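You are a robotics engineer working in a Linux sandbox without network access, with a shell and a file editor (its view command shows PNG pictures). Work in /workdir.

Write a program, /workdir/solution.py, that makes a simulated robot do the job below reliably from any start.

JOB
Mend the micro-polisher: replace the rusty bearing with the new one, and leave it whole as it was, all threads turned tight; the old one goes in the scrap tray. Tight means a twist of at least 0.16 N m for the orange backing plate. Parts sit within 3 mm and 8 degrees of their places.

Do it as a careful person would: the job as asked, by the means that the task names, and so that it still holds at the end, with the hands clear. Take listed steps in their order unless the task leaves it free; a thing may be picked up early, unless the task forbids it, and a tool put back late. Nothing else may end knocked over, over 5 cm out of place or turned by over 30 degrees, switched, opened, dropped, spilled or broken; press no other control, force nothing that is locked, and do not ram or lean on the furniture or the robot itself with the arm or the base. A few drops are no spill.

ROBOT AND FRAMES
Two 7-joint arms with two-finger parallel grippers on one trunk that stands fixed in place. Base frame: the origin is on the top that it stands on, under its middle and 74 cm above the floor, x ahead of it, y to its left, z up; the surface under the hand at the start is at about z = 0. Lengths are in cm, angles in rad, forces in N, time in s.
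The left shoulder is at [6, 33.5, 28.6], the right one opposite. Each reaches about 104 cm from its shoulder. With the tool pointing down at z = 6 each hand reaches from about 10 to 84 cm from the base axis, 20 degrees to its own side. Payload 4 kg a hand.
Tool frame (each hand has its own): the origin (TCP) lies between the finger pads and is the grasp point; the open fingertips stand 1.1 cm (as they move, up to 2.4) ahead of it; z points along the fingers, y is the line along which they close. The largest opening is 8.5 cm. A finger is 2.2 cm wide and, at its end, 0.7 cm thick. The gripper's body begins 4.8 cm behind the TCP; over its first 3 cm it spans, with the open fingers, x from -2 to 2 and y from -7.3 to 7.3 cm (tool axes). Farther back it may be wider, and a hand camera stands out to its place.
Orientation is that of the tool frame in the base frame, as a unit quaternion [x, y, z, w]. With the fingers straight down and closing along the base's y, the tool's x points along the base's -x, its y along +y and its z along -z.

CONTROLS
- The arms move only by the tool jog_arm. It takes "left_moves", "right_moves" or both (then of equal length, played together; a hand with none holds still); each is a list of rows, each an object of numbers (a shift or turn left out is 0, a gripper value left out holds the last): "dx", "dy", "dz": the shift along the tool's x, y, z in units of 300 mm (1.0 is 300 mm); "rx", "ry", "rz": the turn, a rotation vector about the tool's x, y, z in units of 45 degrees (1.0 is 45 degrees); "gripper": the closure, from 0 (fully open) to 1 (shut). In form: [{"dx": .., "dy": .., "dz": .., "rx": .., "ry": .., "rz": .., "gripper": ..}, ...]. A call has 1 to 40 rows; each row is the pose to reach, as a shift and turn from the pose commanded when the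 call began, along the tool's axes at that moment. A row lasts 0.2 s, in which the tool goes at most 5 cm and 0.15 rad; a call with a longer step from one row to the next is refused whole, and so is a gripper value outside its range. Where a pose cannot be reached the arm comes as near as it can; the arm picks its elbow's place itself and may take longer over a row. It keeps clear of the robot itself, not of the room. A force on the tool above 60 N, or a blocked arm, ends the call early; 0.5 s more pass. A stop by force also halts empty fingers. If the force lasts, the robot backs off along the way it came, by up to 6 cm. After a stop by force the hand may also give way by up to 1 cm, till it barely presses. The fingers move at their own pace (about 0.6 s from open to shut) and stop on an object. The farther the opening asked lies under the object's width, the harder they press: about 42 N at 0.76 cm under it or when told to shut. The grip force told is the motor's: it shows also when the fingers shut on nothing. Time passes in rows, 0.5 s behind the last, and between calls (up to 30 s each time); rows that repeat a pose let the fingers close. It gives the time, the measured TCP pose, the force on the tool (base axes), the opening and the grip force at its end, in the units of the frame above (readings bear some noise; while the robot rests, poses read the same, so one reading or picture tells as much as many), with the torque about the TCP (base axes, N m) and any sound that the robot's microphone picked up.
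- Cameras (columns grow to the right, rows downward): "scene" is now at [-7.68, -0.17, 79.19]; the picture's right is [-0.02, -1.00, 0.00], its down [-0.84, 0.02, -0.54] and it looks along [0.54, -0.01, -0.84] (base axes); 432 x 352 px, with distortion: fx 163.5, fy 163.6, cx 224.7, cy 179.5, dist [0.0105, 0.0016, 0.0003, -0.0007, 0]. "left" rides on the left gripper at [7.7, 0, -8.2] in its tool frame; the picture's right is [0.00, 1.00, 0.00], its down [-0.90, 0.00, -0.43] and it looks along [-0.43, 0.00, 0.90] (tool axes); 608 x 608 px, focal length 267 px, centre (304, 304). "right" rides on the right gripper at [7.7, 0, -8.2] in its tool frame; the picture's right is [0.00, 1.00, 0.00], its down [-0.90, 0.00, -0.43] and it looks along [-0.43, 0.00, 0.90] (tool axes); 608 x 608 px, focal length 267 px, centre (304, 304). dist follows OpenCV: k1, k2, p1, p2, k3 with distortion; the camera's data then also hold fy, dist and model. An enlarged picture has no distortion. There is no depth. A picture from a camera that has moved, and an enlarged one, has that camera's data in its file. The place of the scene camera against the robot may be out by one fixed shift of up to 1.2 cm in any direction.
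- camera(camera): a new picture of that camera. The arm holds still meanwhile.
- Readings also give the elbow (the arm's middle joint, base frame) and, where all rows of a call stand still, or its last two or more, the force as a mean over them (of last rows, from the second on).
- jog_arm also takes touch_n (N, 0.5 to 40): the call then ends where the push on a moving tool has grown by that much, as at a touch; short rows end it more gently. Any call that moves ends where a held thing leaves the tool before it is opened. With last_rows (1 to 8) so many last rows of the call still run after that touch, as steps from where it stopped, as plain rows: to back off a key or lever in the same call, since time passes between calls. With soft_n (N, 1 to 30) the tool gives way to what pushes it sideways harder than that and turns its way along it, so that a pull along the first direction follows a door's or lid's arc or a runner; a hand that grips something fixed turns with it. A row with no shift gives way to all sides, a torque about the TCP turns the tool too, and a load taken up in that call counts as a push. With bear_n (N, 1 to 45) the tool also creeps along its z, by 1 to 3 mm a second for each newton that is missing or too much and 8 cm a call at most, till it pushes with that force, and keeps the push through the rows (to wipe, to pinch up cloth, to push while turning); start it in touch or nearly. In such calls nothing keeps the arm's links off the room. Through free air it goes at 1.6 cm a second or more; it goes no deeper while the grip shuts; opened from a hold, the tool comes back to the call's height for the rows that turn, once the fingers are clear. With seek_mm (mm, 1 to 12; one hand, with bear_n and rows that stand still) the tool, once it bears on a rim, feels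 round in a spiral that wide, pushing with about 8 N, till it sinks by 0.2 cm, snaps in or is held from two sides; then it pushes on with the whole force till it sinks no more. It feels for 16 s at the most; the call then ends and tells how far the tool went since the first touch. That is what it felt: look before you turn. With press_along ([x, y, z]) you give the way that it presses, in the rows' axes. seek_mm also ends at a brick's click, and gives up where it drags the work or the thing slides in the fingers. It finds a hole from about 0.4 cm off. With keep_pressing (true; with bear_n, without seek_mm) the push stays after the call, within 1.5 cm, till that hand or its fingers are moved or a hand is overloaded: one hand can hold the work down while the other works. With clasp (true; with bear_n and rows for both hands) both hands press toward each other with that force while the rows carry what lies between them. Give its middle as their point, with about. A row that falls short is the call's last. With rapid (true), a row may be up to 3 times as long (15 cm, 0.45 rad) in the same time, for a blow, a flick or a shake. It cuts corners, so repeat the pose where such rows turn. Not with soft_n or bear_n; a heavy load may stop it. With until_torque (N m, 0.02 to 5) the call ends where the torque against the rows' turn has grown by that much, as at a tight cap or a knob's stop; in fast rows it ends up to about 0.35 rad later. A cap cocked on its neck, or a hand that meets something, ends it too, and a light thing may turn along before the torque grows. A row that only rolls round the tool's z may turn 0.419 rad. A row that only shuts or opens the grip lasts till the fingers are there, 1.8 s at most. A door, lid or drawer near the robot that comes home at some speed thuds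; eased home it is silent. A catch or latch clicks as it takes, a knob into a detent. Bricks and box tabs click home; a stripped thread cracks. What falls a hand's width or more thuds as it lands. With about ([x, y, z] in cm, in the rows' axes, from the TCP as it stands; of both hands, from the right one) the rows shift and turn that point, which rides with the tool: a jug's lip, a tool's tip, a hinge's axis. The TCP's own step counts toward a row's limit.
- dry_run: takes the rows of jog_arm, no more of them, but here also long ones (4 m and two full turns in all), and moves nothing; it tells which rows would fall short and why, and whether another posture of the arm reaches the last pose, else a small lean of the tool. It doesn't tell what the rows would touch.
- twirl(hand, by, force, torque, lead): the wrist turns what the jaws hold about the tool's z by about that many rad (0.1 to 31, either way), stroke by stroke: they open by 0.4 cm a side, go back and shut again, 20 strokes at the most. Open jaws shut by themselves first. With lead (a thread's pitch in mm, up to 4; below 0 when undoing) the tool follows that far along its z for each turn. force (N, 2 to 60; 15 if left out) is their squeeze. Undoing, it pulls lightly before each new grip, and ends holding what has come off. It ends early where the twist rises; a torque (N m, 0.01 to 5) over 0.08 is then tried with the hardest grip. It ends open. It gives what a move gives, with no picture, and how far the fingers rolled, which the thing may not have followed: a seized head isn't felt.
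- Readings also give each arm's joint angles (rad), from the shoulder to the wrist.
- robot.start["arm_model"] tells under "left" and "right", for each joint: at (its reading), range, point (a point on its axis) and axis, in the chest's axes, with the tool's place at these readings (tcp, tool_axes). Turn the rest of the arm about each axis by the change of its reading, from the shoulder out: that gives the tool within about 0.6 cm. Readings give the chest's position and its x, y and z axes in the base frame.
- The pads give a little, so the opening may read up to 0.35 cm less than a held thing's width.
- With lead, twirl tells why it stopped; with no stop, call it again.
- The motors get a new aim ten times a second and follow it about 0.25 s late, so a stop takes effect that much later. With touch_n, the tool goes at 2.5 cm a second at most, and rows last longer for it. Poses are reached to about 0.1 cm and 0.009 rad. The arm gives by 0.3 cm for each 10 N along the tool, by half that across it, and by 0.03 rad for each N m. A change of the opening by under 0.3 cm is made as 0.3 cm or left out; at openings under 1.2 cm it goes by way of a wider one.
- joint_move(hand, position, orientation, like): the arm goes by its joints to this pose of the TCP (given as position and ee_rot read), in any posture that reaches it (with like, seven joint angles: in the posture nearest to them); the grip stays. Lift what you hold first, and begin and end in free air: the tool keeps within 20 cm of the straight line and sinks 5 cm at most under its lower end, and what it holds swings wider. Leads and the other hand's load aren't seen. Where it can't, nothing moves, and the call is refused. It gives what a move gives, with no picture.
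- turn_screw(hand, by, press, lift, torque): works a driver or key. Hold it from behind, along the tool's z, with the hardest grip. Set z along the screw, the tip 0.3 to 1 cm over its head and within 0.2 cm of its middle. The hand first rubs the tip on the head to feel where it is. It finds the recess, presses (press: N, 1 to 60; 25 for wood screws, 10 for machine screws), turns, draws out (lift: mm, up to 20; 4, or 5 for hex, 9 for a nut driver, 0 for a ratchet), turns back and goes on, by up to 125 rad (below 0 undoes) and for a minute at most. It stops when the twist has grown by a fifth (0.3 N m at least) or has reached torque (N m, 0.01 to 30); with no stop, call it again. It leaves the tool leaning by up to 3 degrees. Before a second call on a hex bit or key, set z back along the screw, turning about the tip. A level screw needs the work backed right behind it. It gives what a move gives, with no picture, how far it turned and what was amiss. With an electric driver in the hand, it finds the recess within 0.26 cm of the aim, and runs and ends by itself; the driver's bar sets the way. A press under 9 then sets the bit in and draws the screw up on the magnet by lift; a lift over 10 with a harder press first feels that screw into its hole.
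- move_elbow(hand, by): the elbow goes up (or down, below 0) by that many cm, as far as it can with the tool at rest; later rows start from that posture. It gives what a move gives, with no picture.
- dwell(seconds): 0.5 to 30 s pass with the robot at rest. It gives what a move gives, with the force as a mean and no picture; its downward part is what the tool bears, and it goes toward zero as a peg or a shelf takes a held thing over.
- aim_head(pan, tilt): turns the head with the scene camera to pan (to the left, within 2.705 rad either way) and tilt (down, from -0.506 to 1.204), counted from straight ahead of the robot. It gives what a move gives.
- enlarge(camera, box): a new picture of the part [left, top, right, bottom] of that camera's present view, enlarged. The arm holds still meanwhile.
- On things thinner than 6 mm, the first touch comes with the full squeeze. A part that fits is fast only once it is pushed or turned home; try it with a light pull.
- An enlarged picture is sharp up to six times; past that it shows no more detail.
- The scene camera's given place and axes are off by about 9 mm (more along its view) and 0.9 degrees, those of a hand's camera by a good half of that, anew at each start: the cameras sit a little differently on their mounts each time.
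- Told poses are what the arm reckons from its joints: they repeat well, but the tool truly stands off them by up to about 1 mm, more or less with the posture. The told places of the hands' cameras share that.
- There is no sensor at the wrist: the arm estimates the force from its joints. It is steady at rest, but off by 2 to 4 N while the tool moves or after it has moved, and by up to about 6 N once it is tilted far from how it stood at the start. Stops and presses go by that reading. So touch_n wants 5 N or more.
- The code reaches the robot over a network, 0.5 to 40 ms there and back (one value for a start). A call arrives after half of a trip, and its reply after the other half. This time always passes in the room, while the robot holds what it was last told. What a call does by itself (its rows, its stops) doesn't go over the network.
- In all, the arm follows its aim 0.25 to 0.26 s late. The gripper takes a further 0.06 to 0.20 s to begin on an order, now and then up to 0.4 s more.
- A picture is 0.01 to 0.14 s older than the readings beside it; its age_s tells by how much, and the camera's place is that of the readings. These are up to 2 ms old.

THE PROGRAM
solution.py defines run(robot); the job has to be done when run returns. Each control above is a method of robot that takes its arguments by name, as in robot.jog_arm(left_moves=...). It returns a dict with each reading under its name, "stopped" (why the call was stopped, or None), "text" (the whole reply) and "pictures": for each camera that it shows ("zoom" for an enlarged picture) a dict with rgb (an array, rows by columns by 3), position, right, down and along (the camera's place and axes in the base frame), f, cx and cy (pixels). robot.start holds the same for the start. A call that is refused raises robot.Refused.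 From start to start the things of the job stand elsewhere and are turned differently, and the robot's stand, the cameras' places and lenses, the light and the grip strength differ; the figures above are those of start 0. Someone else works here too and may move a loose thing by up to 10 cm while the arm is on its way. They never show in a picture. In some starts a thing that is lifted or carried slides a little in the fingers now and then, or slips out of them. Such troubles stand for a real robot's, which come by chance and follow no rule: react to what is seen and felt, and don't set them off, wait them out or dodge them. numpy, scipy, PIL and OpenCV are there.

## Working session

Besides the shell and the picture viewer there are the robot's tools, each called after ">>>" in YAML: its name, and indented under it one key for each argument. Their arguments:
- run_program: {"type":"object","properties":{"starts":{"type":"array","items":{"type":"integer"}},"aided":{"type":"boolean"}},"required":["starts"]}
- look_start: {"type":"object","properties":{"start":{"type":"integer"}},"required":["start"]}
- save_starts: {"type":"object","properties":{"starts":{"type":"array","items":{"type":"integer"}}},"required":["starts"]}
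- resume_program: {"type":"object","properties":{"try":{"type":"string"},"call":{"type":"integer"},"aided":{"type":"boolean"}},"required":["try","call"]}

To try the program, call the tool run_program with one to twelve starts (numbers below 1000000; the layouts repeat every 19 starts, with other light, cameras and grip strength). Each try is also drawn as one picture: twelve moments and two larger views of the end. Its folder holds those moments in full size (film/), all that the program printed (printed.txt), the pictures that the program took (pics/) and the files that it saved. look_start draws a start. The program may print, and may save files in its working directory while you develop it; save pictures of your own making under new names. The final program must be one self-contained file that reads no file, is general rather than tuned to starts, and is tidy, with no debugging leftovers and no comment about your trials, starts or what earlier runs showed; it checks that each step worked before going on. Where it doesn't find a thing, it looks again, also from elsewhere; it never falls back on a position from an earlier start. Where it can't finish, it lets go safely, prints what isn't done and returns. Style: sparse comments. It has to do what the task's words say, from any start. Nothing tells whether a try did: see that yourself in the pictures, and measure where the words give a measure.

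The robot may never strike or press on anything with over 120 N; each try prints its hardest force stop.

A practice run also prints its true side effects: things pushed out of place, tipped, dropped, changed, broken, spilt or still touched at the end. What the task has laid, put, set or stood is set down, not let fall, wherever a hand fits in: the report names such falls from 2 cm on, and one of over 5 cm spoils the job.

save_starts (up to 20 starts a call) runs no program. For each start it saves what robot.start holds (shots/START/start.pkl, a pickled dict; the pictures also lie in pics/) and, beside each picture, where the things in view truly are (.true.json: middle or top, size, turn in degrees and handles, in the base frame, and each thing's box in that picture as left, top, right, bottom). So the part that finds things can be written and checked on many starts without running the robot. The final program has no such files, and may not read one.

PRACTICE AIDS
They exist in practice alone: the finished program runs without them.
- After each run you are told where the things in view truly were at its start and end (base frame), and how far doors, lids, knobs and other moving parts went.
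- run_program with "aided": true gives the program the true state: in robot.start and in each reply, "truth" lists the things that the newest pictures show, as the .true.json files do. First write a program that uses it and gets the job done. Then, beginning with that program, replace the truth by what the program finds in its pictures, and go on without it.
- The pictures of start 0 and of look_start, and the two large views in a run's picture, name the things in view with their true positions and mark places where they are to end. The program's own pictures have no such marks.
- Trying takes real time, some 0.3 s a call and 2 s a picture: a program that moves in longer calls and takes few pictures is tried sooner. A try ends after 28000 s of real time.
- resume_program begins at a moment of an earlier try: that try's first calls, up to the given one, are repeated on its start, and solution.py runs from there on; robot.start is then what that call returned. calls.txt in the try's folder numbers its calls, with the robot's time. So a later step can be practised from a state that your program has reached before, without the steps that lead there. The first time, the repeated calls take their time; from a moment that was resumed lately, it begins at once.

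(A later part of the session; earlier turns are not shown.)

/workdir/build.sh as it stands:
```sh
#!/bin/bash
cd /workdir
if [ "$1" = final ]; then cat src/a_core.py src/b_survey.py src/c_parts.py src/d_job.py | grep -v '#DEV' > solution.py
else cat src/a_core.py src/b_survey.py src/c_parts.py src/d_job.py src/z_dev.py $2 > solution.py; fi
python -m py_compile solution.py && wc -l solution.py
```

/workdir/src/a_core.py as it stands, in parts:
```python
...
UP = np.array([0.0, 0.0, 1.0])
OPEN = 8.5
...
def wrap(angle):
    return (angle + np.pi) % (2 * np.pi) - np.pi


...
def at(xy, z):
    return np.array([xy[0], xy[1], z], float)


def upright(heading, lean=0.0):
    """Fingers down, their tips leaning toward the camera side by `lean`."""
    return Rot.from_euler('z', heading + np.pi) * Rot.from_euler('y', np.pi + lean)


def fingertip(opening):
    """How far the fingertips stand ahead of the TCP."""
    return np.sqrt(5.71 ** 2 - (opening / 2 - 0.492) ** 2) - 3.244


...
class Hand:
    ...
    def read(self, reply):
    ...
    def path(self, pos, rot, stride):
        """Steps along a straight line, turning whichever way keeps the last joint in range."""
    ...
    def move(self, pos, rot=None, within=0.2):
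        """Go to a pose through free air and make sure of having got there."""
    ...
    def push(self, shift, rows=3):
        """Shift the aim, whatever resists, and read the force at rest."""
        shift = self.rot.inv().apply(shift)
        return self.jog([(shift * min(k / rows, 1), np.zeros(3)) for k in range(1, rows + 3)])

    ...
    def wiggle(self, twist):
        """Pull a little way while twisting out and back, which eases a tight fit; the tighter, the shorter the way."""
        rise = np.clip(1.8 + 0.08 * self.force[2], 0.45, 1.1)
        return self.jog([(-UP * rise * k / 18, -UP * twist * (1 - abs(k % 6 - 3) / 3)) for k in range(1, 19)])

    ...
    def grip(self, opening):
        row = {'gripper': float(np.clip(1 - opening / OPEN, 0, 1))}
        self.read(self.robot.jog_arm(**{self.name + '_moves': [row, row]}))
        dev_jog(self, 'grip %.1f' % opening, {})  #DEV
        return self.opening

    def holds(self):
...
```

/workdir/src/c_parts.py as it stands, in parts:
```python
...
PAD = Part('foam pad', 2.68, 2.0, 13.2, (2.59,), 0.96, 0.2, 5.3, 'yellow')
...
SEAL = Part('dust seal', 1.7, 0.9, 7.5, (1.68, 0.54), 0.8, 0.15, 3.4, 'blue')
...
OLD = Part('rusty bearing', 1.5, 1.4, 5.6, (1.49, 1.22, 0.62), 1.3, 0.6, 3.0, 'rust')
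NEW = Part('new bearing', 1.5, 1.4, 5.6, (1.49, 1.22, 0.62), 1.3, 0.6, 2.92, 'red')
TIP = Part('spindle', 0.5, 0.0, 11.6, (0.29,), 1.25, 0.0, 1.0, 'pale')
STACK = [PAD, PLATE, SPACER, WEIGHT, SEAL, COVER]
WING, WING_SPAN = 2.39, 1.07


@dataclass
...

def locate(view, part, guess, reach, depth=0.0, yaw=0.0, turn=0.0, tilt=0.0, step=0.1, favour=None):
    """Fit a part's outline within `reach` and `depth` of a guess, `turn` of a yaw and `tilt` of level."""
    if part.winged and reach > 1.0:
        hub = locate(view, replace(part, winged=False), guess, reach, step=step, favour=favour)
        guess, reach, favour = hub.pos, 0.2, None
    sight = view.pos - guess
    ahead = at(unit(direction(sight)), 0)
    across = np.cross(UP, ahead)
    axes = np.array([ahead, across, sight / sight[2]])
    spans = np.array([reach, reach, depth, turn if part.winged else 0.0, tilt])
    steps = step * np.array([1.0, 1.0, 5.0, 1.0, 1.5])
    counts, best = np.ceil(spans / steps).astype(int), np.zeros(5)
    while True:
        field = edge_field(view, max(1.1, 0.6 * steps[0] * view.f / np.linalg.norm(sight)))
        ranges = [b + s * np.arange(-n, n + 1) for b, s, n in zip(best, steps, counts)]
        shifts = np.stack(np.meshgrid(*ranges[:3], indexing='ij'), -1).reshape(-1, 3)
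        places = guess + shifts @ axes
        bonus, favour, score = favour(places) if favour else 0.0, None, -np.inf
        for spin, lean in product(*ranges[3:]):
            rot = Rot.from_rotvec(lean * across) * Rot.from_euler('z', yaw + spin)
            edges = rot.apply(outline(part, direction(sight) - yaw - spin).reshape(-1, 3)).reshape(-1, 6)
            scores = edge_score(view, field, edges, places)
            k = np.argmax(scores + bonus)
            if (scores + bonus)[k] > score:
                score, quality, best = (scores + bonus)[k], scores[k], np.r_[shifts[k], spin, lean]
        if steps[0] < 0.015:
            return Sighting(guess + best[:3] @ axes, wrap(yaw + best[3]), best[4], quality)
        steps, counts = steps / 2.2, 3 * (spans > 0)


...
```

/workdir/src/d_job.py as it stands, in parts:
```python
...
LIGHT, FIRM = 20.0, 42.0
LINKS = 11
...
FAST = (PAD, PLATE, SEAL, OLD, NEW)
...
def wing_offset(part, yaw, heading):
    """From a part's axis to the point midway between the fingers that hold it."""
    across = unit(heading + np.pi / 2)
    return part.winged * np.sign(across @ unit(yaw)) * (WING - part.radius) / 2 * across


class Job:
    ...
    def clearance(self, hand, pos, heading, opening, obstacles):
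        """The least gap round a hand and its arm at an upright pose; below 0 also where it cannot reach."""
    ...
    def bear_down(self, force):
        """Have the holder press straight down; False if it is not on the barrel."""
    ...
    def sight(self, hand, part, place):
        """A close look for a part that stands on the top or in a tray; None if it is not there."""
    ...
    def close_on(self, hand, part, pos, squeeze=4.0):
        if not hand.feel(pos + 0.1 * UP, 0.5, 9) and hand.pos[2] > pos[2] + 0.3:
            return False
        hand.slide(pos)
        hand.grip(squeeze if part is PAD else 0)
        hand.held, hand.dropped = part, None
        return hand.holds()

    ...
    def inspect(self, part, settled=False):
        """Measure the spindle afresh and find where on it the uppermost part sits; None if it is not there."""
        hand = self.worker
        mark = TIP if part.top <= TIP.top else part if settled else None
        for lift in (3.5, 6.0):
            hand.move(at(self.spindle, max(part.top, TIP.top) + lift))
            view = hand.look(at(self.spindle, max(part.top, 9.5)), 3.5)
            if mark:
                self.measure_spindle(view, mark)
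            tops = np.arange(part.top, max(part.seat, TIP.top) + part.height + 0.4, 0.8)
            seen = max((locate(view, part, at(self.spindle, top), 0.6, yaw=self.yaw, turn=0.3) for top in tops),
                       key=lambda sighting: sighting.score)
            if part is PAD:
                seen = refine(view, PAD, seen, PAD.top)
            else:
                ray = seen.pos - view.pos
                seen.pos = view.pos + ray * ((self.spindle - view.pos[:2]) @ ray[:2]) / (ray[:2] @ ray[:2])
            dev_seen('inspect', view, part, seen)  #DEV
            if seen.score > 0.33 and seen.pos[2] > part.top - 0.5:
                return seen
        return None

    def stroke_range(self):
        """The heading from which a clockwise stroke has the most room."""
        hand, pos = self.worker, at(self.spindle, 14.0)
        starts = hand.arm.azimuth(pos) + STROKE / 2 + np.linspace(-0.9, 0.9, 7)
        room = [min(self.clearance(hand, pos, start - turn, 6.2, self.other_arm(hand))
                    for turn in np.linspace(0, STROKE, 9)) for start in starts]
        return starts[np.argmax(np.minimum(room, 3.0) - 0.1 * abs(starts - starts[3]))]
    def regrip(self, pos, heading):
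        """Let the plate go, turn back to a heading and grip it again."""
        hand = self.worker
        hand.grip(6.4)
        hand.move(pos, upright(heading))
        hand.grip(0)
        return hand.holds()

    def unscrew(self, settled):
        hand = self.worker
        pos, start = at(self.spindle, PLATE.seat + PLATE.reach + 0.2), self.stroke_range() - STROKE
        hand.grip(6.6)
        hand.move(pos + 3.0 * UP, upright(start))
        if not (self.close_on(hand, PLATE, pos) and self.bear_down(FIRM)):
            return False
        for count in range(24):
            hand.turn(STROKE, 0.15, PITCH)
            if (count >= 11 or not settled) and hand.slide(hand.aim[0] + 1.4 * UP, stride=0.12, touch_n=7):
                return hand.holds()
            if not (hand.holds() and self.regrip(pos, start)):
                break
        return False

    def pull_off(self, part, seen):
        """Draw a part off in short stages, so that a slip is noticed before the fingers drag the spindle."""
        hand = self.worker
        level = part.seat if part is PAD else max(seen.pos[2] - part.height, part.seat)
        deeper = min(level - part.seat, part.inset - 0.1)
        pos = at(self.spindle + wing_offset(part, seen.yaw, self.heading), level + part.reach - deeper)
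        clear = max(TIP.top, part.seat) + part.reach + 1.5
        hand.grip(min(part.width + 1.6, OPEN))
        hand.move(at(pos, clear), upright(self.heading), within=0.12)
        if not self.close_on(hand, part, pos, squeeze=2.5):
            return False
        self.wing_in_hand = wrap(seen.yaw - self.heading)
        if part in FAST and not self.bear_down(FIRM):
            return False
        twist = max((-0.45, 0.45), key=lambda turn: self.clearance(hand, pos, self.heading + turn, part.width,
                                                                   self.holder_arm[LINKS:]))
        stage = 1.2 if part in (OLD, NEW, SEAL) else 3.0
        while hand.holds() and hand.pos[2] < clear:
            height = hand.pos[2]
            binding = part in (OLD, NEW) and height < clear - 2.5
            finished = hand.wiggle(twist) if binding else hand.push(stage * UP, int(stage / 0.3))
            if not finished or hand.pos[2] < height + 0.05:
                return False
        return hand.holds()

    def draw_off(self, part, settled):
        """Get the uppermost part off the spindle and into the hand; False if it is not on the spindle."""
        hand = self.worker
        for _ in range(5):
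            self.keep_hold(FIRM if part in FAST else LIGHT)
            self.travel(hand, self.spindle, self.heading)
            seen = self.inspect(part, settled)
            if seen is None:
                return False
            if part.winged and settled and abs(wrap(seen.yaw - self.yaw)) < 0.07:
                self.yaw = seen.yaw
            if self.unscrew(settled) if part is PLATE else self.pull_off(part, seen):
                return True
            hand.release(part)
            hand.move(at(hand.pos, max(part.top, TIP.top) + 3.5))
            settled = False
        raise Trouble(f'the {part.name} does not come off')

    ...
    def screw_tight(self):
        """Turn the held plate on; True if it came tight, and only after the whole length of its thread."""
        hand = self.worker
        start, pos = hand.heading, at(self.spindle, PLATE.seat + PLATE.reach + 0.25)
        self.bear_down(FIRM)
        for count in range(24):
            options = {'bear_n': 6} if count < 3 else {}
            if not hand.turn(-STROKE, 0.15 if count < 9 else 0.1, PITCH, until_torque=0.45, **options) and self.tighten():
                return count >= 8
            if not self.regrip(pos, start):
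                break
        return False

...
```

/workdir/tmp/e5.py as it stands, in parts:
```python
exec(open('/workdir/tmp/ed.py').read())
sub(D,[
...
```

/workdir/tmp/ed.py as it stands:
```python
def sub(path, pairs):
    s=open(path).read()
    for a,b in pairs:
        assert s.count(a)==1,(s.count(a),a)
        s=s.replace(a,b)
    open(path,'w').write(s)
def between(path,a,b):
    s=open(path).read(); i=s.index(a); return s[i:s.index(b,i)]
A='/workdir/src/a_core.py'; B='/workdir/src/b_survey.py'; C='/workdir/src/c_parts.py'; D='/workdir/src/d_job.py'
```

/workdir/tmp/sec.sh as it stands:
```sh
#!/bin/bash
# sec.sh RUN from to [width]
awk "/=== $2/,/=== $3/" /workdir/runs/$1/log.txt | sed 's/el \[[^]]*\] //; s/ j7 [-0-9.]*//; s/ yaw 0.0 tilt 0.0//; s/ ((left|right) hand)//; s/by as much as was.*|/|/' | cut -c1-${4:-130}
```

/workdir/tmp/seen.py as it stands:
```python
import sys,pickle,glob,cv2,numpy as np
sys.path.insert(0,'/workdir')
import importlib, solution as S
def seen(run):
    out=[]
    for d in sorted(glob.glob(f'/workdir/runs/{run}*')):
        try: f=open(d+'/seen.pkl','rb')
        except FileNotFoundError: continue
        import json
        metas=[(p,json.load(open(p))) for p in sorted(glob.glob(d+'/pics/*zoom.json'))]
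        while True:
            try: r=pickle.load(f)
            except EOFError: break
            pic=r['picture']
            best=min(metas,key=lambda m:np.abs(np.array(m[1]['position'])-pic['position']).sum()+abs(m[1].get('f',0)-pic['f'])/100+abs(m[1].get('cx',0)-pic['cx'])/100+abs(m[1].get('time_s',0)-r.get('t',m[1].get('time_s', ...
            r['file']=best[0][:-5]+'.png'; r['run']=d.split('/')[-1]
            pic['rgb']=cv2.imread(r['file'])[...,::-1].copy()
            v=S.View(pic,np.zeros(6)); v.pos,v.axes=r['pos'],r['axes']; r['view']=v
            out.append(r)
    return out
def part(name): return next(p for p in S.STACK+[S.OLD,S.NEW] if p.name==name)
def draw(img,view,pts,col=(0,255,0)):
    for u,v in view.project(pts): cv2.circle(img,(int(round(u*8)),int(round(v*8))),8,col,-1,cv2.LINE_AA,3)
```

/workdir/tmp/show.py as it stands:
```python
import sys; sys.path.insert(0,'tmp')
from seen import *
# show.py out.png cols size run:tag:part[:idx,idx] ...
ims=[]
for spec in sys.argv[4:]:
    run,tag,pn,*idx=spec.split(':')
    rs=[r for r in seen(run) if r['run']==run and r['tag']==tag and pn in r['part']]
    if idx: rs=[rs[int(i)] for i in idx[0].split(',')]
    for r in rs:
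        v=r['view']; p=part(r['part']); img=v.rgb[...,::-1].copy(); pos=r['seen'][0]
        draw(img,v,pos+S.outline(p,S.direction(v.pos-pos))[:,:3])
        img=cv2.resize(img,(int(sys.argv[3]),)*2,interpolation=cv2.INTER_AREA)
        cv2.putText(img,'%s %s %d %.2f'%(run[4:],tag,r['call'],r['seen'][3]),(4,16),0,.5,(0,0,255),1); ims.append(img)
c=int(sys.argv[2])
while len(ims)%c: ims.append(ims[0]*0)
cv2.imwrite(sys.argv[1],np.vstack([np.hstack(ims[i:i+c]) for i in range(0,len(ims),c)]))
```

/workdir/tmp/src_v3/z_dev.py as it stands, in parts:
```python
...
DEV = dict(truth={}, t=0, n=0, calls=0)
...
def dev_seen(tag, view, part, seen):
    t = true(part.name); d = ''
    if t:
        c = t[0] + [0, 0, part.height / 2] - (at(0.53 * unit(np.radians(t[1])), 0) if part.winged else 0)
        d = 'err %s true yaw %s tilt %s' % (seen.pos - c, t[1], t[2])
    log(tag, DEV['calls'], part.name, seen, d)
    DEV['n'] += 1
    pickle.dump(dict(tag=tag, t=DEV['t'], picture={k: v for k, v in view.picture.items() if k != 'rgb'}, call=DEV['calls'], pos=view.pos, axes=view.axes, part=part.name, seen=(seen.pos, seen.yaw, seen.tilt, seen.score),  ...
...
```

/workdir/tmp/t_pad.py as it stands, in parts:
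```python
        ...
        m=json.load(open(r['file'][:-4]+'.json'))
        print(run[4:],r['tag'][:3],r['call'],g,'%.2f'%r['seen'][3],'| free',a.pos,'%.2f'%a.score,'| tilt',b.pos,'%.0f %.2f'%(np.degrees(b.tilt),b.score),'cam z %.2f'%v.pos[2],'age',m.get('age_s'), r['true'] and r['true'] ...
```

```bash
cd /workdir; for s in 40 44; do echo == $s; tmp/sec.sh 027_start$s "take off the rusty" "ZZZ" 130 | grep -v "^left_\|^right_\|# route" | awk '/mark spindle/{f=1} f' | head -48; done
```

```text
== 40
# mark spindle [38.75  0.22 11.6 ] sc 0.50
# inspect 244 rusty bearing [38.75  0.22  7.04] yaw -128.6 tilt 0.0 sc 0.54 
 245 r 437 grip 4.6 -> [38.65  0.3  15.09] h-0.65 F[2.  1.7 2.5] T0.13 op 4.59/0  | z7.35 F41
 246 r 438 n1 -> [38.78  0.25 16.16] h-0.65 F[ 0.5  0.6 -0.6] T-0.01 op 4.59/0  | z7.35 F41
 247 r 441 n15 touch=9 -> [38.65  0.26  8.62] h-0.65 F[1.6 1.3 1.9] T0.26 op 4.59/0  | z7.35 F41
 248 r 442 n1 -> [38.73  0.27  8.57] h-0.65 F[0.6 1.3 1.5] T0.21 op 4.59/0  | z7.35 F41
 249 r 443 grip 0.0 -> [38.71  0.29  8.52] h-0.65 F[2.1 0.6 1.7] T0.12 op 2.99/42  | z7.35 F41
 250 l 444 n3 -> [43.84  7.08  7.35] h0.89 F[-4.3  3.8 40.8] T0.12 op 2.69/20 
 251 r 448 n18 -> [38.67  0.27  9.26] h-0.65 F[  0.3   1.2 -13.3] T-0.10 op 2.99/42  | z7.35 F41
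 252 r 453 n18 -> [38.66  0.24 10.07] h-0.65 F[-0.5 -0.3 -9.3] T-0.13 op 2.99/42  | z7.35 F41
 253 r 457 n18 -> [38.68  0.26 11.05] h-0.64 F[  2.1   2.7 -10.8] T-0.06 op 2.99/42  | z7.35 F41
 254 r 461 n18 -> [38.69  0.26 12.02] h-0.65 F[  0.7   0.2 -12.6] T-0.03 op 2.99/42  | z7.35 F41
 255 r 465 n18 -> [38.74  0.27 12.99] h-0.65 F[ 0.4  1.6 -6.9] T-0.11 op 2.99/42  | z7.35 F41
 256 r 469 n18 -> [38.68  0.26 13.74] h-0.64 F[  1.    2.6 -16.1] T0.03 op 2.99/42  | z7.35 F41
 257 r 471 n6 -> [38.84  0.29 15.63] h-0.64 F[0.5 1.9 1.6] T0.12 op 0.00/30 row 5 (right hand): the held thing left the t | z7.55 
 258 r 473 grip 4.6 -> [38.83  0.28 15.61] h-0.65 F[0.5 2.  1.4] T0.12 op 4.62/0  | z7.48 F5
 259 r 474 n1 -> [38.79  0.27 15.03] h-0.64 F[ 0.2 -0.6  1.1] T0.20 op 4.62/0  | z7.48 F5
 260 l 475 n3 -> [43.9   7.15  7.48] h0.89 F[-2.5  0.   5. ] T0.14 op 2.48/1 
 261 l 477 n5 -> [43.88  7.12  7.63] h0.89 F[-6.1  4.7 26.5] T0.05 op 1.97/20 
 262 l 479 n5 -> [43.94  7.19  7.3 ] h0.89 F[-5.   4.6 31.1] T0.07 op 2.86/16 
 263 l 480 n5 -> [43.92  7.21  7.31] h0.89 F[-4.8  3.2 36.6] T0.09 op 2.86/20 
 264 l 482 n5 -> [43.91  7.21  7.31] h0.89 F[-3.8  2.8 40.2] T0.08 op 2.86/19 
 265 r 483 n2 -> [38.8   0.27 20.11] h-0.65 F[ 0.7  2.2 -0.3] T-0.01 op 4.62/0  | z7.31 F40
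 266 r 484 n2 -> [38.71  0.22 15.02] h-0.64 F[-1.1  1.2  1.3] T0.15 op 4.62/0  | z7.31 F40
 267 r 485 n1 -> [38.73  0.23 15.06] h-0.64 F[-1.1  1.1  1.2] T0.14 op 4.62/0  | z7.31 F40
# mark spindle [38.7   0.19 11.6 ] sc 0.32
# inspect 268 rusty bearing [38.7   0.17  6.  ] yaw -128.6 tilt 0.0 sc 0.26 
 269 r 487 n1 -> [38.79  0.23 17.65] h-0.64 F[1.5 0.7 0.2] T0.02 op 4.62/0  | z7.31 F40
 270 r 487 n1 -> [38.78  0.21 17.64] h-0.64 F[1.7 0.8 0.3] T0.02 op 4.62/0  | z7.31 F40
# mark spindle [38.75  0.2  11.6 ] sc 0.38
# inspect 271 rusty bearing [38.75  0.23  6.09] yaw -128.6 tilt 0.0 sc 0.29 
# take rusty bearing [38.75  0.22]
 272 l 490 n3 -> [43.91  7.21  7.31] h0.88 F[-3.9  2.9 40.2] T0.07 op 2.86/20 
 273 r 490 n1 -> [38.75  0.28 19.94] h-0.64 F[ 0.6  1.  -0.1] T0.06 op 4.62/0  | z7.31 F40
 274 r 491 n2 -> [38.7   0.25 15.11] h-0.64 F[0.7 1.8 1.4] T0.24 op 4.62/0  | z7.31 F40
 275 r 492 n1 -> [38.71  0.25 15.14] h-0.64 F[0.7 1.9 1.3] T0.24 op 4.62/0  | z7.31 F40
# mark spindle [38.43 -0.26 11.6 ] sc 0.21
# inspect 276 rusty bearing [38.71  0.18  6.  ] yaw -128.6 tilt 0.0 sc 0.26 
 277 r 494 n1 -> [38.86  0.2  17.68] h-0.64 F[-0.1  1.6  1.8] T-0.12 op 4.62/0  | z7.31 F40
 278 r 495 n1 -> [38.81  0.19 17.61] h-0.64 F[0.2 1.1 2.1] T-0.13 op 4.62/0  | z7.31 F40
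# mark spindle [38.75  0.2  11.6 ] sc 0.38
# inspect 279 rusty bearing [38.76  0.24  6.08] yaw -128.6 tilt 0.0 sc 0.29 
 280 r 497 grip 5.0 -> [38.8   0.19 17.64] h-0.64 F[0.2 1.1 2.1] T-0.13 op 5.03/0  | z7.31 F40
 281 r 497 n1 -> [38.76  0.15 19.97] h-0.64 F[ 0.2  1.6 -0.7] T0.04 op 5.03/0  | z7.31 F40
 282 r 498 n1 -> [38.76  0.26 19.98] h-0.52 F[ 0.5  1.5 -0.3] T0.05 op 5.03/0  | z7.31 F40
 283 r 499 n1 -> [38.76  0.28 19.98] h-0.53 F[ 0.5  1.4 -0.3] T0.06 op 5.03/0  | z7.31 F40
# search 284 rusty bearing [34.17  2.86  1.4 ] sc 0.28 
# search 284 rusty bearing [32.87  3.51  1.4 ] sc 0.08 
== 44
# mark spindle [43.15 -0.31 11.6 ] sc 0.60
# inspect 245 rusty bearing [43.15 -0.31  7.  ] yaw 9.9 tilt 0.0 sc 0.52 
 246 l 433 grip 4.6 -> [43.06 -0.29 15.21] h1.21 F[0.8 1.6 1.2] T-0.17 op 4.61/0  | z7.56 F39
 247 l 434 n1 -> [43.19 -0.35 16.1 ] h1.21 F[-0.6  1.3 -0.6] T-0.18 op 4.61/0  | z7.56 F39
 248 l 437 n15 touch=9 -> [43.16 -0.3   8.61] h1.21 F[-1.5  1.   0.7] T-0.10 op 4.61/0  | z7.56 F39
 249 l 438 n1 -> [43.17 -0.31  8.57] h1.21 F[-0.3  1.6  1.5] T-0.13 op 4.61/0  | z7.56 F39
 250 l 439 grip 0.0 -> [43.2  -0.31  8.58] h1.21 F[-0.6  2.1  2.1] T-0.15 op 2.99/35  | z7.56 F38
 251 r 440 n3 -> [34.76 -1.91  7.56] h-3.01 F[-1.1 -3.6 38.7] T0.00 op 2.30/7 
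 252 l 445 n18 -> [43.12 -0.33  9.23] h1.21 F[  2.1  -0.1 -14.5] T-0.36 op 2.99/35  | z7.56 F39
 253 l 449 n18 -> [43.12 -0.33  9.99] h1.21 F[  1.7   0.5 -11.9] T-0.38 op 2.99/35  | z7.56 F39
 254 l 453 n18 -> [43.16 -0.35 11.01] h1.21 F[ 0.1  1.4 -7. ] T-0.38 op 2.99/35  | z7.56 F39
 255 l 457 n18 -> [43.15 -0.33 11.8 ] h1.21 F[  2.4   0.3 -14.1] T-0.21 op 2.99/35  | z7.56 F39
 256 l 461 n18 -> [43.17 -0.3  12.57] h1.21 F[ -0.3   1.  -11.7] T-0.26 op 2.99/35  | z7.56 F39
 257 l 465 n18 -> [43.19 -0.34 13.63] h1.21 F[ 0.2  3.5 -7.2] T-0.32 op 2.99/35  | z7.56 F39
 258 l 467 n6 -> [43.21 -0.34 15.16] h1.21 F[1.1 0.9 0.7] T-0.11 op 0.00/25 row 6 (left hand): the held thing left the to | z7.63 
 259 l 468 grip 4.6 -> [43.2  -0.34 15.15] h1.21 F[1.2 0.7 0.7] T-0.10 op 4.61/0  | z7.50 F1
 260 r 470 n3 -> [34.78 -1.9   7.51] h-3.01 F[ 1.2 -0.2  0.7] T-0.09 op 2.41/0 
 261 r 472 n5 -> [34.75 -1.89  7.32] h-3.01 F[-3.6 -2.5 18.2] T-0.26 op 2.88/16 
 262 r 473 n5 -> [34.75 -1.91  7.3 ] h-3.01 F[-6.2 -4.3 36.4] T-0.36 op 2.88/20 
 263 r 475 n5 -> [34.74 -1.91  7.3 ] h-3.01 F[-3.  -2.9 41. ] T-0.29 op 2.88/19 
 264 l 476 n2 -> [43.19 -0.31 20.02] h1.21 F[ 0.1  2.3 -0.4] T-0.23 op 4.61/0  | z7.30 F40
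 265 l 477 n2 -> [43.2  -0.32 15.  ] h1.21 F[-1.6  3.2  1. ] T-0.32 op 4.61/0  | z7.30 F41
 266 l 477 n1 -> [43.18 -0.3  15.04] h1.21 F[-1.5  3.4  0.6] T-0.32 op 4.61/0  | z7.30 F41
# mark spindle [43.14 -0.28 11.6 ] sc 0.62
# inspect 267 rusty bearing [43.1  -0.27  6.11] yaw 9.9 tilt 0.0 sc 0.27 
 268 l 479 n1 -> [43.09 -0.27 17.62] h1.21 F[-0.4  1.5  0.5] T-0.41 op 4.61/0  | z7.30 F42
 269 l 480 n1 -> [43.11 -0.29 17.67] h1.21 F[ 0.3  0.7 -1. ] T-0.39 op 4.61/0  | z7.30 F42
# mark spindle [43.14 -0.31 11.6 ] sc 0.66
# inspect 270 rusty bearing [42.89 -0.21 11.57] yaw 9.9 tilt 0.0 sc 0.27 
# take rusty bearing [43.14 -0.31]
 271 r 482 n3 -> [34.74 -1.92  7.3 ] h-3.01 F[-3.2 -2.9 41.2] T-0.29 op 2.88/20 
 272 l 483 n1 -> [43.11 -0.29 20.03] h1.21 F[ 0.7  0.7 -0.4] T-0.33 op 4.61/0  | z7.30 F40
 273 l 484 n2 -> [43.14 -0.32 15.08] h1.21 F[ 1.2  0.6 -0.1] T-0.27 op 4.61/0  | z7.30 F42
 274 l 484 n1 -> [43.12 -0.3  15.08] h1.21 F[ 0.7  0.8 -0.3] T-0.28 op 4.61/0  | z7.30 F42
# mark spindle [43.16 -0.29 11.6 ] sc 0.63
# inspect 275 rusty bearing [43.13 -0.28 11.59] yaw 9.9 tilt 0.0 sc 0.27 
 276 l 486 n1 -> [43.13 -0.26 17.64] h1.21 F[0.4 0.2 1. ] T-0.30 op 4.61/0  | z7.30 F40
 277 l 487 n1 -> [43.12 -0.27 17.59] h1.21 F[0.4 0.1 1. ] T-0.30 op 4.61/0  | z7.30 F41
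# mark spindle [43.15 -0.3  11.6 ] sc 0.66
# inspect 278 rusty bearing [43.16 -0.3   6.18] yaw 9.9 tilt 0.0 sc 0.28 
 279 l 489 grip 5.0 -> [43.11 -0.27 17.63] h1.21 F[0.3 0.2 1.1] T-0.29 op 5.00/0  | z7.30 F40
 280 l 490 n1 -> [43.11 -0.26 20.02] h1.21 F[-1.1  2.  -0.8] T-0.34 op 5.00/0  | z7.30 F42
 281 l 491 n1 -> [43.19 -0.34 19.99] h1.31 F[-0.6  2.3  0.6] T-0.32 op 5.00/0  | z7.30 F40
 282 l 492 n1 -> [43.22 -0.3  19.97] h1.31 F[-0.1  2.4  0.5] T-0.33 op 5.00/0  | z7.30 F41
# search 283 rusty bearing [41.93 -4.55  1.4 ] sc 0.35 
# search 283 rusty bearing [42.54 -2.96  1.4 ] sc 0.07 
 284 l 498 n20 -> [43.16 -0.33 19.97] h-1.48 F[ 1.1  1.  -0.1] T-0.07 op 5.00/0  | z7.30 F40
 285 l 500 n10 -> [43.18 -0.27 19.89] h-2.88 F[-0.4  1.5 -2.1] T-0.15 op 5.00/0  | z7.30 F41
```

```bash
cd /workdir && python tmp/show.py tmp/v.png 3 460 027_start40:inspect:rusty:0,1,2 027_start44:inspect:rusty:0,1,2; for r in 025_start3 025_start16 026_start33 026_start37 026_start29 026_start24 027_start47 027_start51; do echo $r $(tmp/sec.sh $r "take off the rusty" "fit the new" 130 | grep " n18 \| n6 " | head -11 | sed 's/.*-> \[ *[-0-9.]* *[-0-9.]* *\([-0-9.]*\) *\].* F\[.* \([-0-9.]*\) *\] T.*op \([0-9./]*\).*/\1:\2/' ); done
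```

```text
025_start3 9.22:-11.9 10.42:-3.9 11.34:-9.7 12.4:-9.1 13.59:-1.7 15.4:0.7 16.1:1.3 20.07:-1.6 4.43:3.1
025_start16 9.48:-7.2 10.58:-6.6 11.69:-8.3 12.82:-7.6 13.81:-8.9 15.26:-1.7 16.49:-1.7 4.37:0.3
026_start33 19.96:0.8 9.41:-9.9 10.42:-9.6 11.47:-10.1 12.45: 13.5:-9.3 14.89:-0.7 16.1:-1.3 3.94:-0.1
026_start37 37.92:-0.1 9.48:-7.2 10.58:-7.1 11.69:-6.6 12.84:-7.3 13.89: 15.25:-1.8 16.43:-1.8 4.4:-1.7
026_start29 9.3:-10.8 10.25:-11.9 11.1:-14.9 11.79:-8.8 12.84:-12.2 14.11:-0.1 15.25:-1.2 16.45:0.1 4.35:-0.9
026_start24 9.38:-7.2 10.51:-8.1 11.57:-9.2 12.64:-6.1 13.73: 15.27:1.2 16.42:3.1 3.96:4.3
027_start47 20.05:0.2 9.28:-11.4 10.22:-10.5 11.19:-8.4 12.22:-11.2 13.3:-5.8 14.62:-0.5 15.82:0.7 16.94:-1.5 3.93:
027_start51 9.22:-15.6 9.92:-10.8 10.74:-13.9 11.48:-13.4 12.18:-13.8 13.02:-7.9 13.8:-19.6 15.59: 13.29:1.5 14.41:0.2 15.62:
```

View /workdir/tmp/v.png

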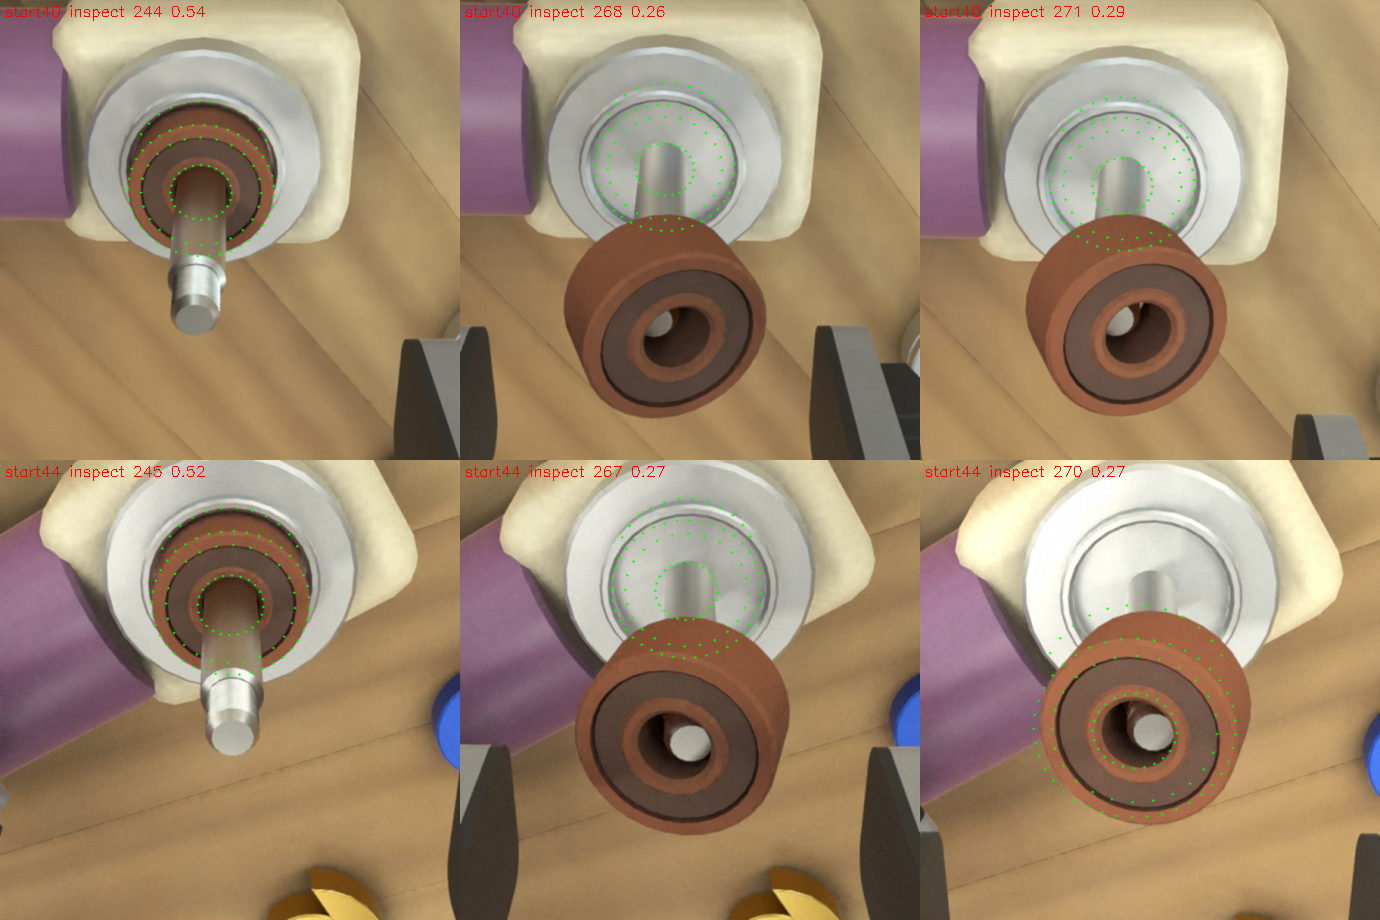

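```bash
cd /workdir && cat tmp/x_base.py; for r in 020_start0 020_start1 020_start11 025_start3 025_start14 025_start16 026_start33 026_start37 026_start29 026_start24 027_start47 027_start51; do echo $r $(tmp/sec.sh $r "take off the rusty" "fit the new" 130 | grep "touch=5" | sed 's/.*-> \[ *[-0-9.]* *[-0-9.]* *\([-0-9.]*\) *\].*/\1/') $(grep -c "^# scrap" runs/$r/log.txt); done; tmp/sec.sh 027_start51 "take off the rusty" "fit the new" 130 | grep -v route | awk '/ n6 /{f=1} f' | cut -c1-115 | head -24; grep -n "^ *2[67][0-9]\b" runs/027_start40/calls.txt | cut -c1-110 | head -22
```

```text
import numpy as np
np.set_printoptions(precision=2, suppress=True)
class X:
    def __init__(s, robot, n): s.robot, s.n = robot, n
    def out(s, t):
        with open('log.txt','a') as f: f.write(t+'\n')
    def rep(s, tag, r):
        n=s.n; s.r=r
        s.out('%s t%.1f %s F%s T%.2f op %.2f/%.0f %s'%(tag,r['time'],np.array(r[n+'_position']),np.array(r[n+'_contact_force']),r[n+'_ft_torque'][2],r[n+'_opening'],r[n+'_grip_force'],(r['stopped'] or '')[:50]))
        return r
    def rows(s, tag, rows, **o):
        "rows: (up cm, turn rad anticlockwise)"
        return s.rep(tag, s.robot.jog_arm(**{s.n+'_moves':[dict(dz=-u/30, rz=-a/(np.pi/4)) for u,a in rows]}, **o))
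    def ramp(s, tag, up, turn, n, hold=0, **o):
        return s.rows(tag, [(up*min(k/n,1), turn*min(k/n,1)) for k in range(1,n+1+hold)], **o)
    def grip(s, op):
        row={'gripper':1-op/8.5}
        return s.rep('grip %.1f'%op, s.robot.jog_arm(**{s.n+'_moves':[row,row]}))
    def truth(s, *names):
        r=s.robot.camera(camera=s.n)
        for t in r['truth']:
            if any(k in t['name'] for k in names) and 'goal' not in t['name']: s.out('   %s %s yaw %s tilt %s'%(t['name'], t.get('centre') or t.get('top'), t.get('yaw'), t.get('tilt')))
020_start0 3.34 2
020_start1 3.86 1
020_start11 3.36 1
025_start3 3.63 2
025_start14 3.14 0
025_start16 3.42 2
026_start33 3. 0
026_start37 3.39 1
026_start29 3.38 1
026_start24 3.25 1
027_start47 2.92 2
027_start51 2.95 1
 260 l 478 n6 -> [33.08  6.55 15.59] h-2.24 F[ 0.7 -1.4  1. ] T0.23 op 0.00/26 row 5 (left hand): the held thing le
 261 l 479 grip 4.6 -> [33.08  6.55 15.59] h-2.24 F[ 0.7 -1.4  1. ] T0.22 op 4.64/0  | z7.52 F3
 262 l 480 n1 -> [33.11  6.53 15.11] h-2.24 F[-0.1 -0.1  1.5] T0.14 op 4.64/0  | z7.52 F3
 263 r 481 n3 -> [39.81  1.46  7.51] h-0.66 F[3.  0.9 2.8] T-0.11 op 2.40/0 
 264 r 483 n5 -> [39.85  1.51  7.49] h-0.66 F[-0.5 -2.8 22.7] T-0.06 op 2.48/4 
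 265 r 485 n5 -> [39.84  1.48  7.49] h-0.66 F[-3.2 -6.6 35.3] T-0.01 op 2.44/32 
 266 r 487 n5 -> [39.9   1.47  7.64] h-0.66 F[ 1.7 -0.5  4.4] T-0.10 op 2.08/0 row 5 (right hand): the held thing l
 267 r 488 n5 -> [39.9   1.53  7.46] h-0.66 F[-0.3 -3.4 20.9] T-0.11 op 2.48/3 
 268 r 490 n5 -> [39.93  1.57  7.44] h-0.66 F[-2.4 -4.5 34.4] T-0.12 op 2.52/5 
 269 r 492 n5 -> [39.76  1.47  7.31] h-0.65 F[-4.8 -5.4 39.8] T-0.14 op 3.12/17 
 270 l 493 n2 -> [33.14  6.57 19.58] h-2.24 F[-0.6 -0.6 -2. ] T0.10 op 4.64/0 row 2 (right hand): the held thing le
 271 l 494 n1 -> [33.13  6.58 20.  ] h-2.24 F[-0.8 -0.5 -1.1] T0.08 op 4.64/0  | z7.48 F3
 272 l 495 n2 -> [33.04  6.58 15.07] h-2.24 F[-0.2 -0.5  2.6] T0.23 op 4.64/0  | z7.48 F3
 273 l 496 n1 -> [33.03  6.6  15.02] h-2.24 F[-1.  -0.3  1.8] T0.12 op 4.64/0  | z7.48 F3
# mark spindle [33.14  6.7  11.6 ] sc 0.39
# inspect 274 rusty bearing [33.08  6.63  6.25] yaw 142.1 tilt 0.0 sc 0.28 
 275 l 498 n1 -> [33.07  6.62 17.61] h-2.24 F[ 0.  -0.1 -1.8] T0.07 op 4.64/0  | z7.48 F3
 276 l 498 n1 -> [33.08  6.62 17.62] h-2.24 F[ 0.1  0.4 -1.3] T0.10 op 4.64/0  | z7.48 F3
# mark spindle [33.14  6.68 11.6 ] sc 0.55
# inspect 277 rusty bearing [33.08  6.73 12.19] yaw 142.1 tilt 0.0 sc 0.34 
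 278 l 500 grip 4.6 -> [33.08  6.62 17.62] h-2.24 F[ 0.1  0.4 -1.3] T0.09 op 4.64/0  | z7.48 F3
 279 l 501 n1 -> [33.12  6.71 16.05] h-2.24 F[-0.7 -0.6  2.2] T0.16 op 4.64/0  | z7.48 F3
 280 l 503 n6 touch=9 -> [33.15  6.67 13.29] h-2.24 F[ 0.4 -0.1  1.5] T0.04 op 4.64/0  | z7.48 F3
 281 l 504 n1 -> [33.13  6.67 13.24] h-2.24 F[ 0.6 -0.2  2. ] T0.07 op 4.64/0  | z7.48 F3
260:260 474.8 s jog_arm
261:261 476.8 s jog_arm
262:262 478.8 s jog_arm
263:263 480.4 s jog_arm
264:264 481.9 s jog_arm
265:265 482.9 s jog_arm
266:266 483.9 s jog_arm
267:267 484.7 s jog_arm
268:268 484.7 s enlarge
269:269 486.6 s jog_arm
270:270 487.3 s jog_arm
271:271 487.3 s enlarge
272:272 489.5 s jog_arm
273:273 490.3 s jog_arm
274:274 491.4 s jog_arm
275:275 492.1 s jog_arm
276:276 492.1 s enlarge
277:277 493.9 s jog_arm
278:278 494.7 s jog_arm
279:279 494.7 s enlarge
```

```bash
cd /workdir && cat > tmp/e6.py <<'E'
exec(open('/workdir/tmp/ed.py').read())
sub(C,[
("tilt=0.0, step=0.1, favour=None):\n    \"\"\"Fit a part's outline within `reach` and `depth` of a guess, `turn` of a yaw and `tilt` of level.\"\"\"",
 "tilt=0.0, pivot=0.0, step=0.1, favour=None):\n    \"\"\"Fit a part's outline within `reach` and `depth` of a guess, `turn` of a yaw and `tilt` of level.\n\n    The tilt is about the level axis that lies across the view, turned by `pivot`.\n    \"\"\""),
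("    axes = np.array([ahead, across, sight / sight[2]])\n","    axes, hinge = np.array([ahead, across, sight / sight[2]]), np.cos(pivot) * across + np.sin(pivot) * ahead\n"),
("Rot.from_rotvec(lean * across)","Rot.from_rotvec(lean * hinge)"),
("WING, WING_SPAN = 2.39, 1.07\n","WING, WING_SPAN = 2.39, 1.07\nSHOULDER = 10.5\n"),
])
sub(D,[
("""            if seen.score > 0.33 and seen.pos[2] > part.top - 0.5:
                return seen
        return None
""","""            if seen.score > 0.33 and seen.pos[2] > part.top - 0.5:
                return seen
            top = at(self.spindle, max(part.seat, SHOULDER) + part.height)
            askew = max((locate(view, part, top, 0.7, depth=0.5, yaw=self.yaw, tilt=0.4, pivot=pivot)
                         for pivot in np.arange(4) * np.pi / 4), key=lambda sighting: sighting.score)
            dev_seen('askew', view, part, askew)  #DEV
            if askew.score > 0.36:
                return replace(askew, pos=at(askew.pos, top[2] + 0.35))
        return None
"""),
(between(D,"    def pull_off(self","    def draw_off(self"),
'''    def pull_off(self, part, seen):
        """Draw a part off in short stages, so that a slip is noticed before the fingers drag the spindle.

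        A bearing is twisted to and fro all the way, and gripped lower down once it is out of its pocket.
        """
        hand = self.worker
        level = part.seat if part is PAD else max(seen.pos[2] - part.height, part.seat)
        covered = max(part.seat + part.inset - 0.1 - level, 0)
        pos = at(self.spindle + wing_offset(part, seen.yaw, self.heading), level + fingertip(part.width) + 0.1 + covered)
        clear = max(TIP.top, part.seat) + part.reach + 1.5
        hand.grip(min(part.width + 1.6, OPEN))
        hand.move(at(pos, clear), upright(self.heading), within=0.12)
        if not self.close_on(hand, part, pos, squeeze=2.5):
            return False
        self.wing_in_hand = wrap(seen.yaw - self.heading)
        if part in FAST and not self.bear_down(FIRM):
            return False
        twist = max((-0.45, 0.45), key=lambda turn: self.clearance(hand, pos, self.heading + turn, part.width,
                                                                   self.holder_arm[LINKS:]))
        stage = 1.2 if part in (OLD, NEW, SEAL) else 3.0
        while hand.holds() and hand.pos[2] < clear:
            height = hand.pos[2]
            binding = part in (OLD, NEW) and height < clear - 1.8
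            if binding and covered and height > pos[2] + 1.2:
                self.regrip(at(pos, height - covered), self.heading)
                covered = 0
                continue
            finished = hand.wiggle(twist) if binding else hand.push(stage * UP, int(stage / 0.3))
            if not finished or hand.pos[2] < height + 0.05:
                return False
        return hand.holds()

'''),
('''        """Let the plate go, turn back to a heading and grip it again."""
        hand = self.worker
        hand.grip(6.4)
''','''        """Let the held part go where it sits on the spindle, and grip it again from another pose."""
        hand = self.worker
        hand.grip(hand.held.width + 1.3)
'''),
("            if not self.regrip(pos, start):\n","            if not (hand.holds() and self.regrip(pos, start)):\n"),
])
E
python tmp/e6.py && ./build.sh dev && cat > tmp/t_askew.py <<'E'
import sys,json,time; sys.path.insert(0,'tmp')
from seen import *
np.set_printoptions(precision=2,suppress=True,linewidth=200)
import collections
def askew(v,p,sp,yaw=0):
    top=S.at(sp,max(p.seat,10.5)+p.height)
    return max((S.locate(v,p,top,.7,depth=.5,yaw=yaw,tilt=.4,pivot=a) for a in np.arange(4)*np.pi/4),key=lambda s:s.score),top
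T=collections.defaultdict(list)
order=S.STACK+[S.OLD]
for run in sys.argv[1:]:
    for r in seen(run):
        if r['run']!=run or r['tag']!='inspect' or r['part']=='spindle': continue
        v=r['view']; p=part(r['part'])
        if p is S.OLD and r['seen'][3]<.4:
            if len(T[run])<4:
                t=time.time(); a,top=askew(v,p,r['seen'][0]); T[run].append(a.score); print(run,r['call'],a.pos-top,'%.0f %.2f'%(np.degrees(a.tilt),a.score),'%.1fs'%(time.time()-t))
        elif p in order[1:] and r['call']<260:
            q=order[order.index(p)-1]; T['absent '+q.name].append(askew(v,q,r['seen'][0],r['seen'][1])[0].score)
            if p is S.OLD: T['absent old'].append(askew(v,p,r['seen'][0])[0].score)
for k,x in T.items(): print(k,np.array(x))
E
(python tmp/t_askew.py 027_start40 027_start47 026_start33 > tmp/m1.txt 2>&1 & python tmp/t_askew.py 027_start44 027_start51 026_start37 > tmp/m2.txt 2>&1; wait); cat tmp/m1.txt tmp/m2.txt; grep -h "calibrated\|^# plan\|^# survey" runs/027_start40/log.txt | cut -c1-130; sed -n 243,246p runs/027_start40/calls.txt
```

```text
1425 solution.py
027_start40 268 [-0.28 -0.19  0.03] 19 0.43 1.6s
027_start40 271 [-0.28 -0.29  0.13] 19 0.47 1.2s
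027_start40 276 [-0.26 -0.22  0.08] 19 0.43 1.2s
027_start40 279 [-0.27 -0.3   0.13] 19 0.45 1.1s
absent foam pad [0.39 0.39 0.39]
absent backing plate [0.14 0.15 0.11]
absent spacer [0.22 0.23 0.27]
absent counterweight [0.13 0.13 0.15]
absent dust seal [0.09 0.13 0.13]
absent bearing cover [0.12 0.14 0.14]
absent old [0.08 0.09 0.1 ]
027_start40 [0.43 0.47 0.43 0.45]
027_start44 267 [-0.21  0.07 -0.15] -15 0.41 1.6s
027_start44 270 [ 0.02 -0.01 -0.12] -13 0.46 1.2s
027_start44 275 [-0.2   0.08 -0.12] -14 0.43 1.1s
027_start44 278 [-0.26  0.1  -0.12] -15 0.44 1.2s
027_start51 274 [0.01 0.12 0.23] 6 0.43 1.5s
027_start51 277 [-0.04 -0.    0.29] 7 0.49 1.5s
absent foam pad [0.34 0.36 0.39]
absent backing plate [0.1  0.13 0.11]
absent spacer [0.23 0.21 0.22]
absent counterweight [0.16 0.13 0.12]
absent dust seal [0.16 0.13 0.16]
absent bearing cover [0.15 0.14]
absent old [0.06 0.1 ]
027_start44 [0.41 0.46 0.43 0.44]
027_start51 [0.43 0.49]
# survey (([38.27,  0.21]), (-2.2201853071795865), np.float32(0.78297234)) (([ 11., -10.]), 0.0, np.float32(0.87646884)) (([18.4, 
# plan left holds (0.45, 0.0) flaw 0.00 room 11.4 heading -0.650
# plan merit 11.445 []
# plan right holds (0.45, 0.0) flaw 0.00 room -6.6 heading -0.920
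# plan merit -71.285 []
# plan left holds (0.45, 0.0) flaw 0.00 room 11.4 heading -0.650
# plan merit 11.445 []
# calibrated right [ 0.45 -0.42 -0.52] [-0.47 -0.39  0.03] [38.49  0.4 ] [ 0.14 -0.22  0.33  0.22  0.39 -0.    0.29 -0.69  0.02 -0
243 434.4 s jog_arm
244 434.4 s enlarge
245 436.9 s jog_arm
246 437.6 s jog_arm
```

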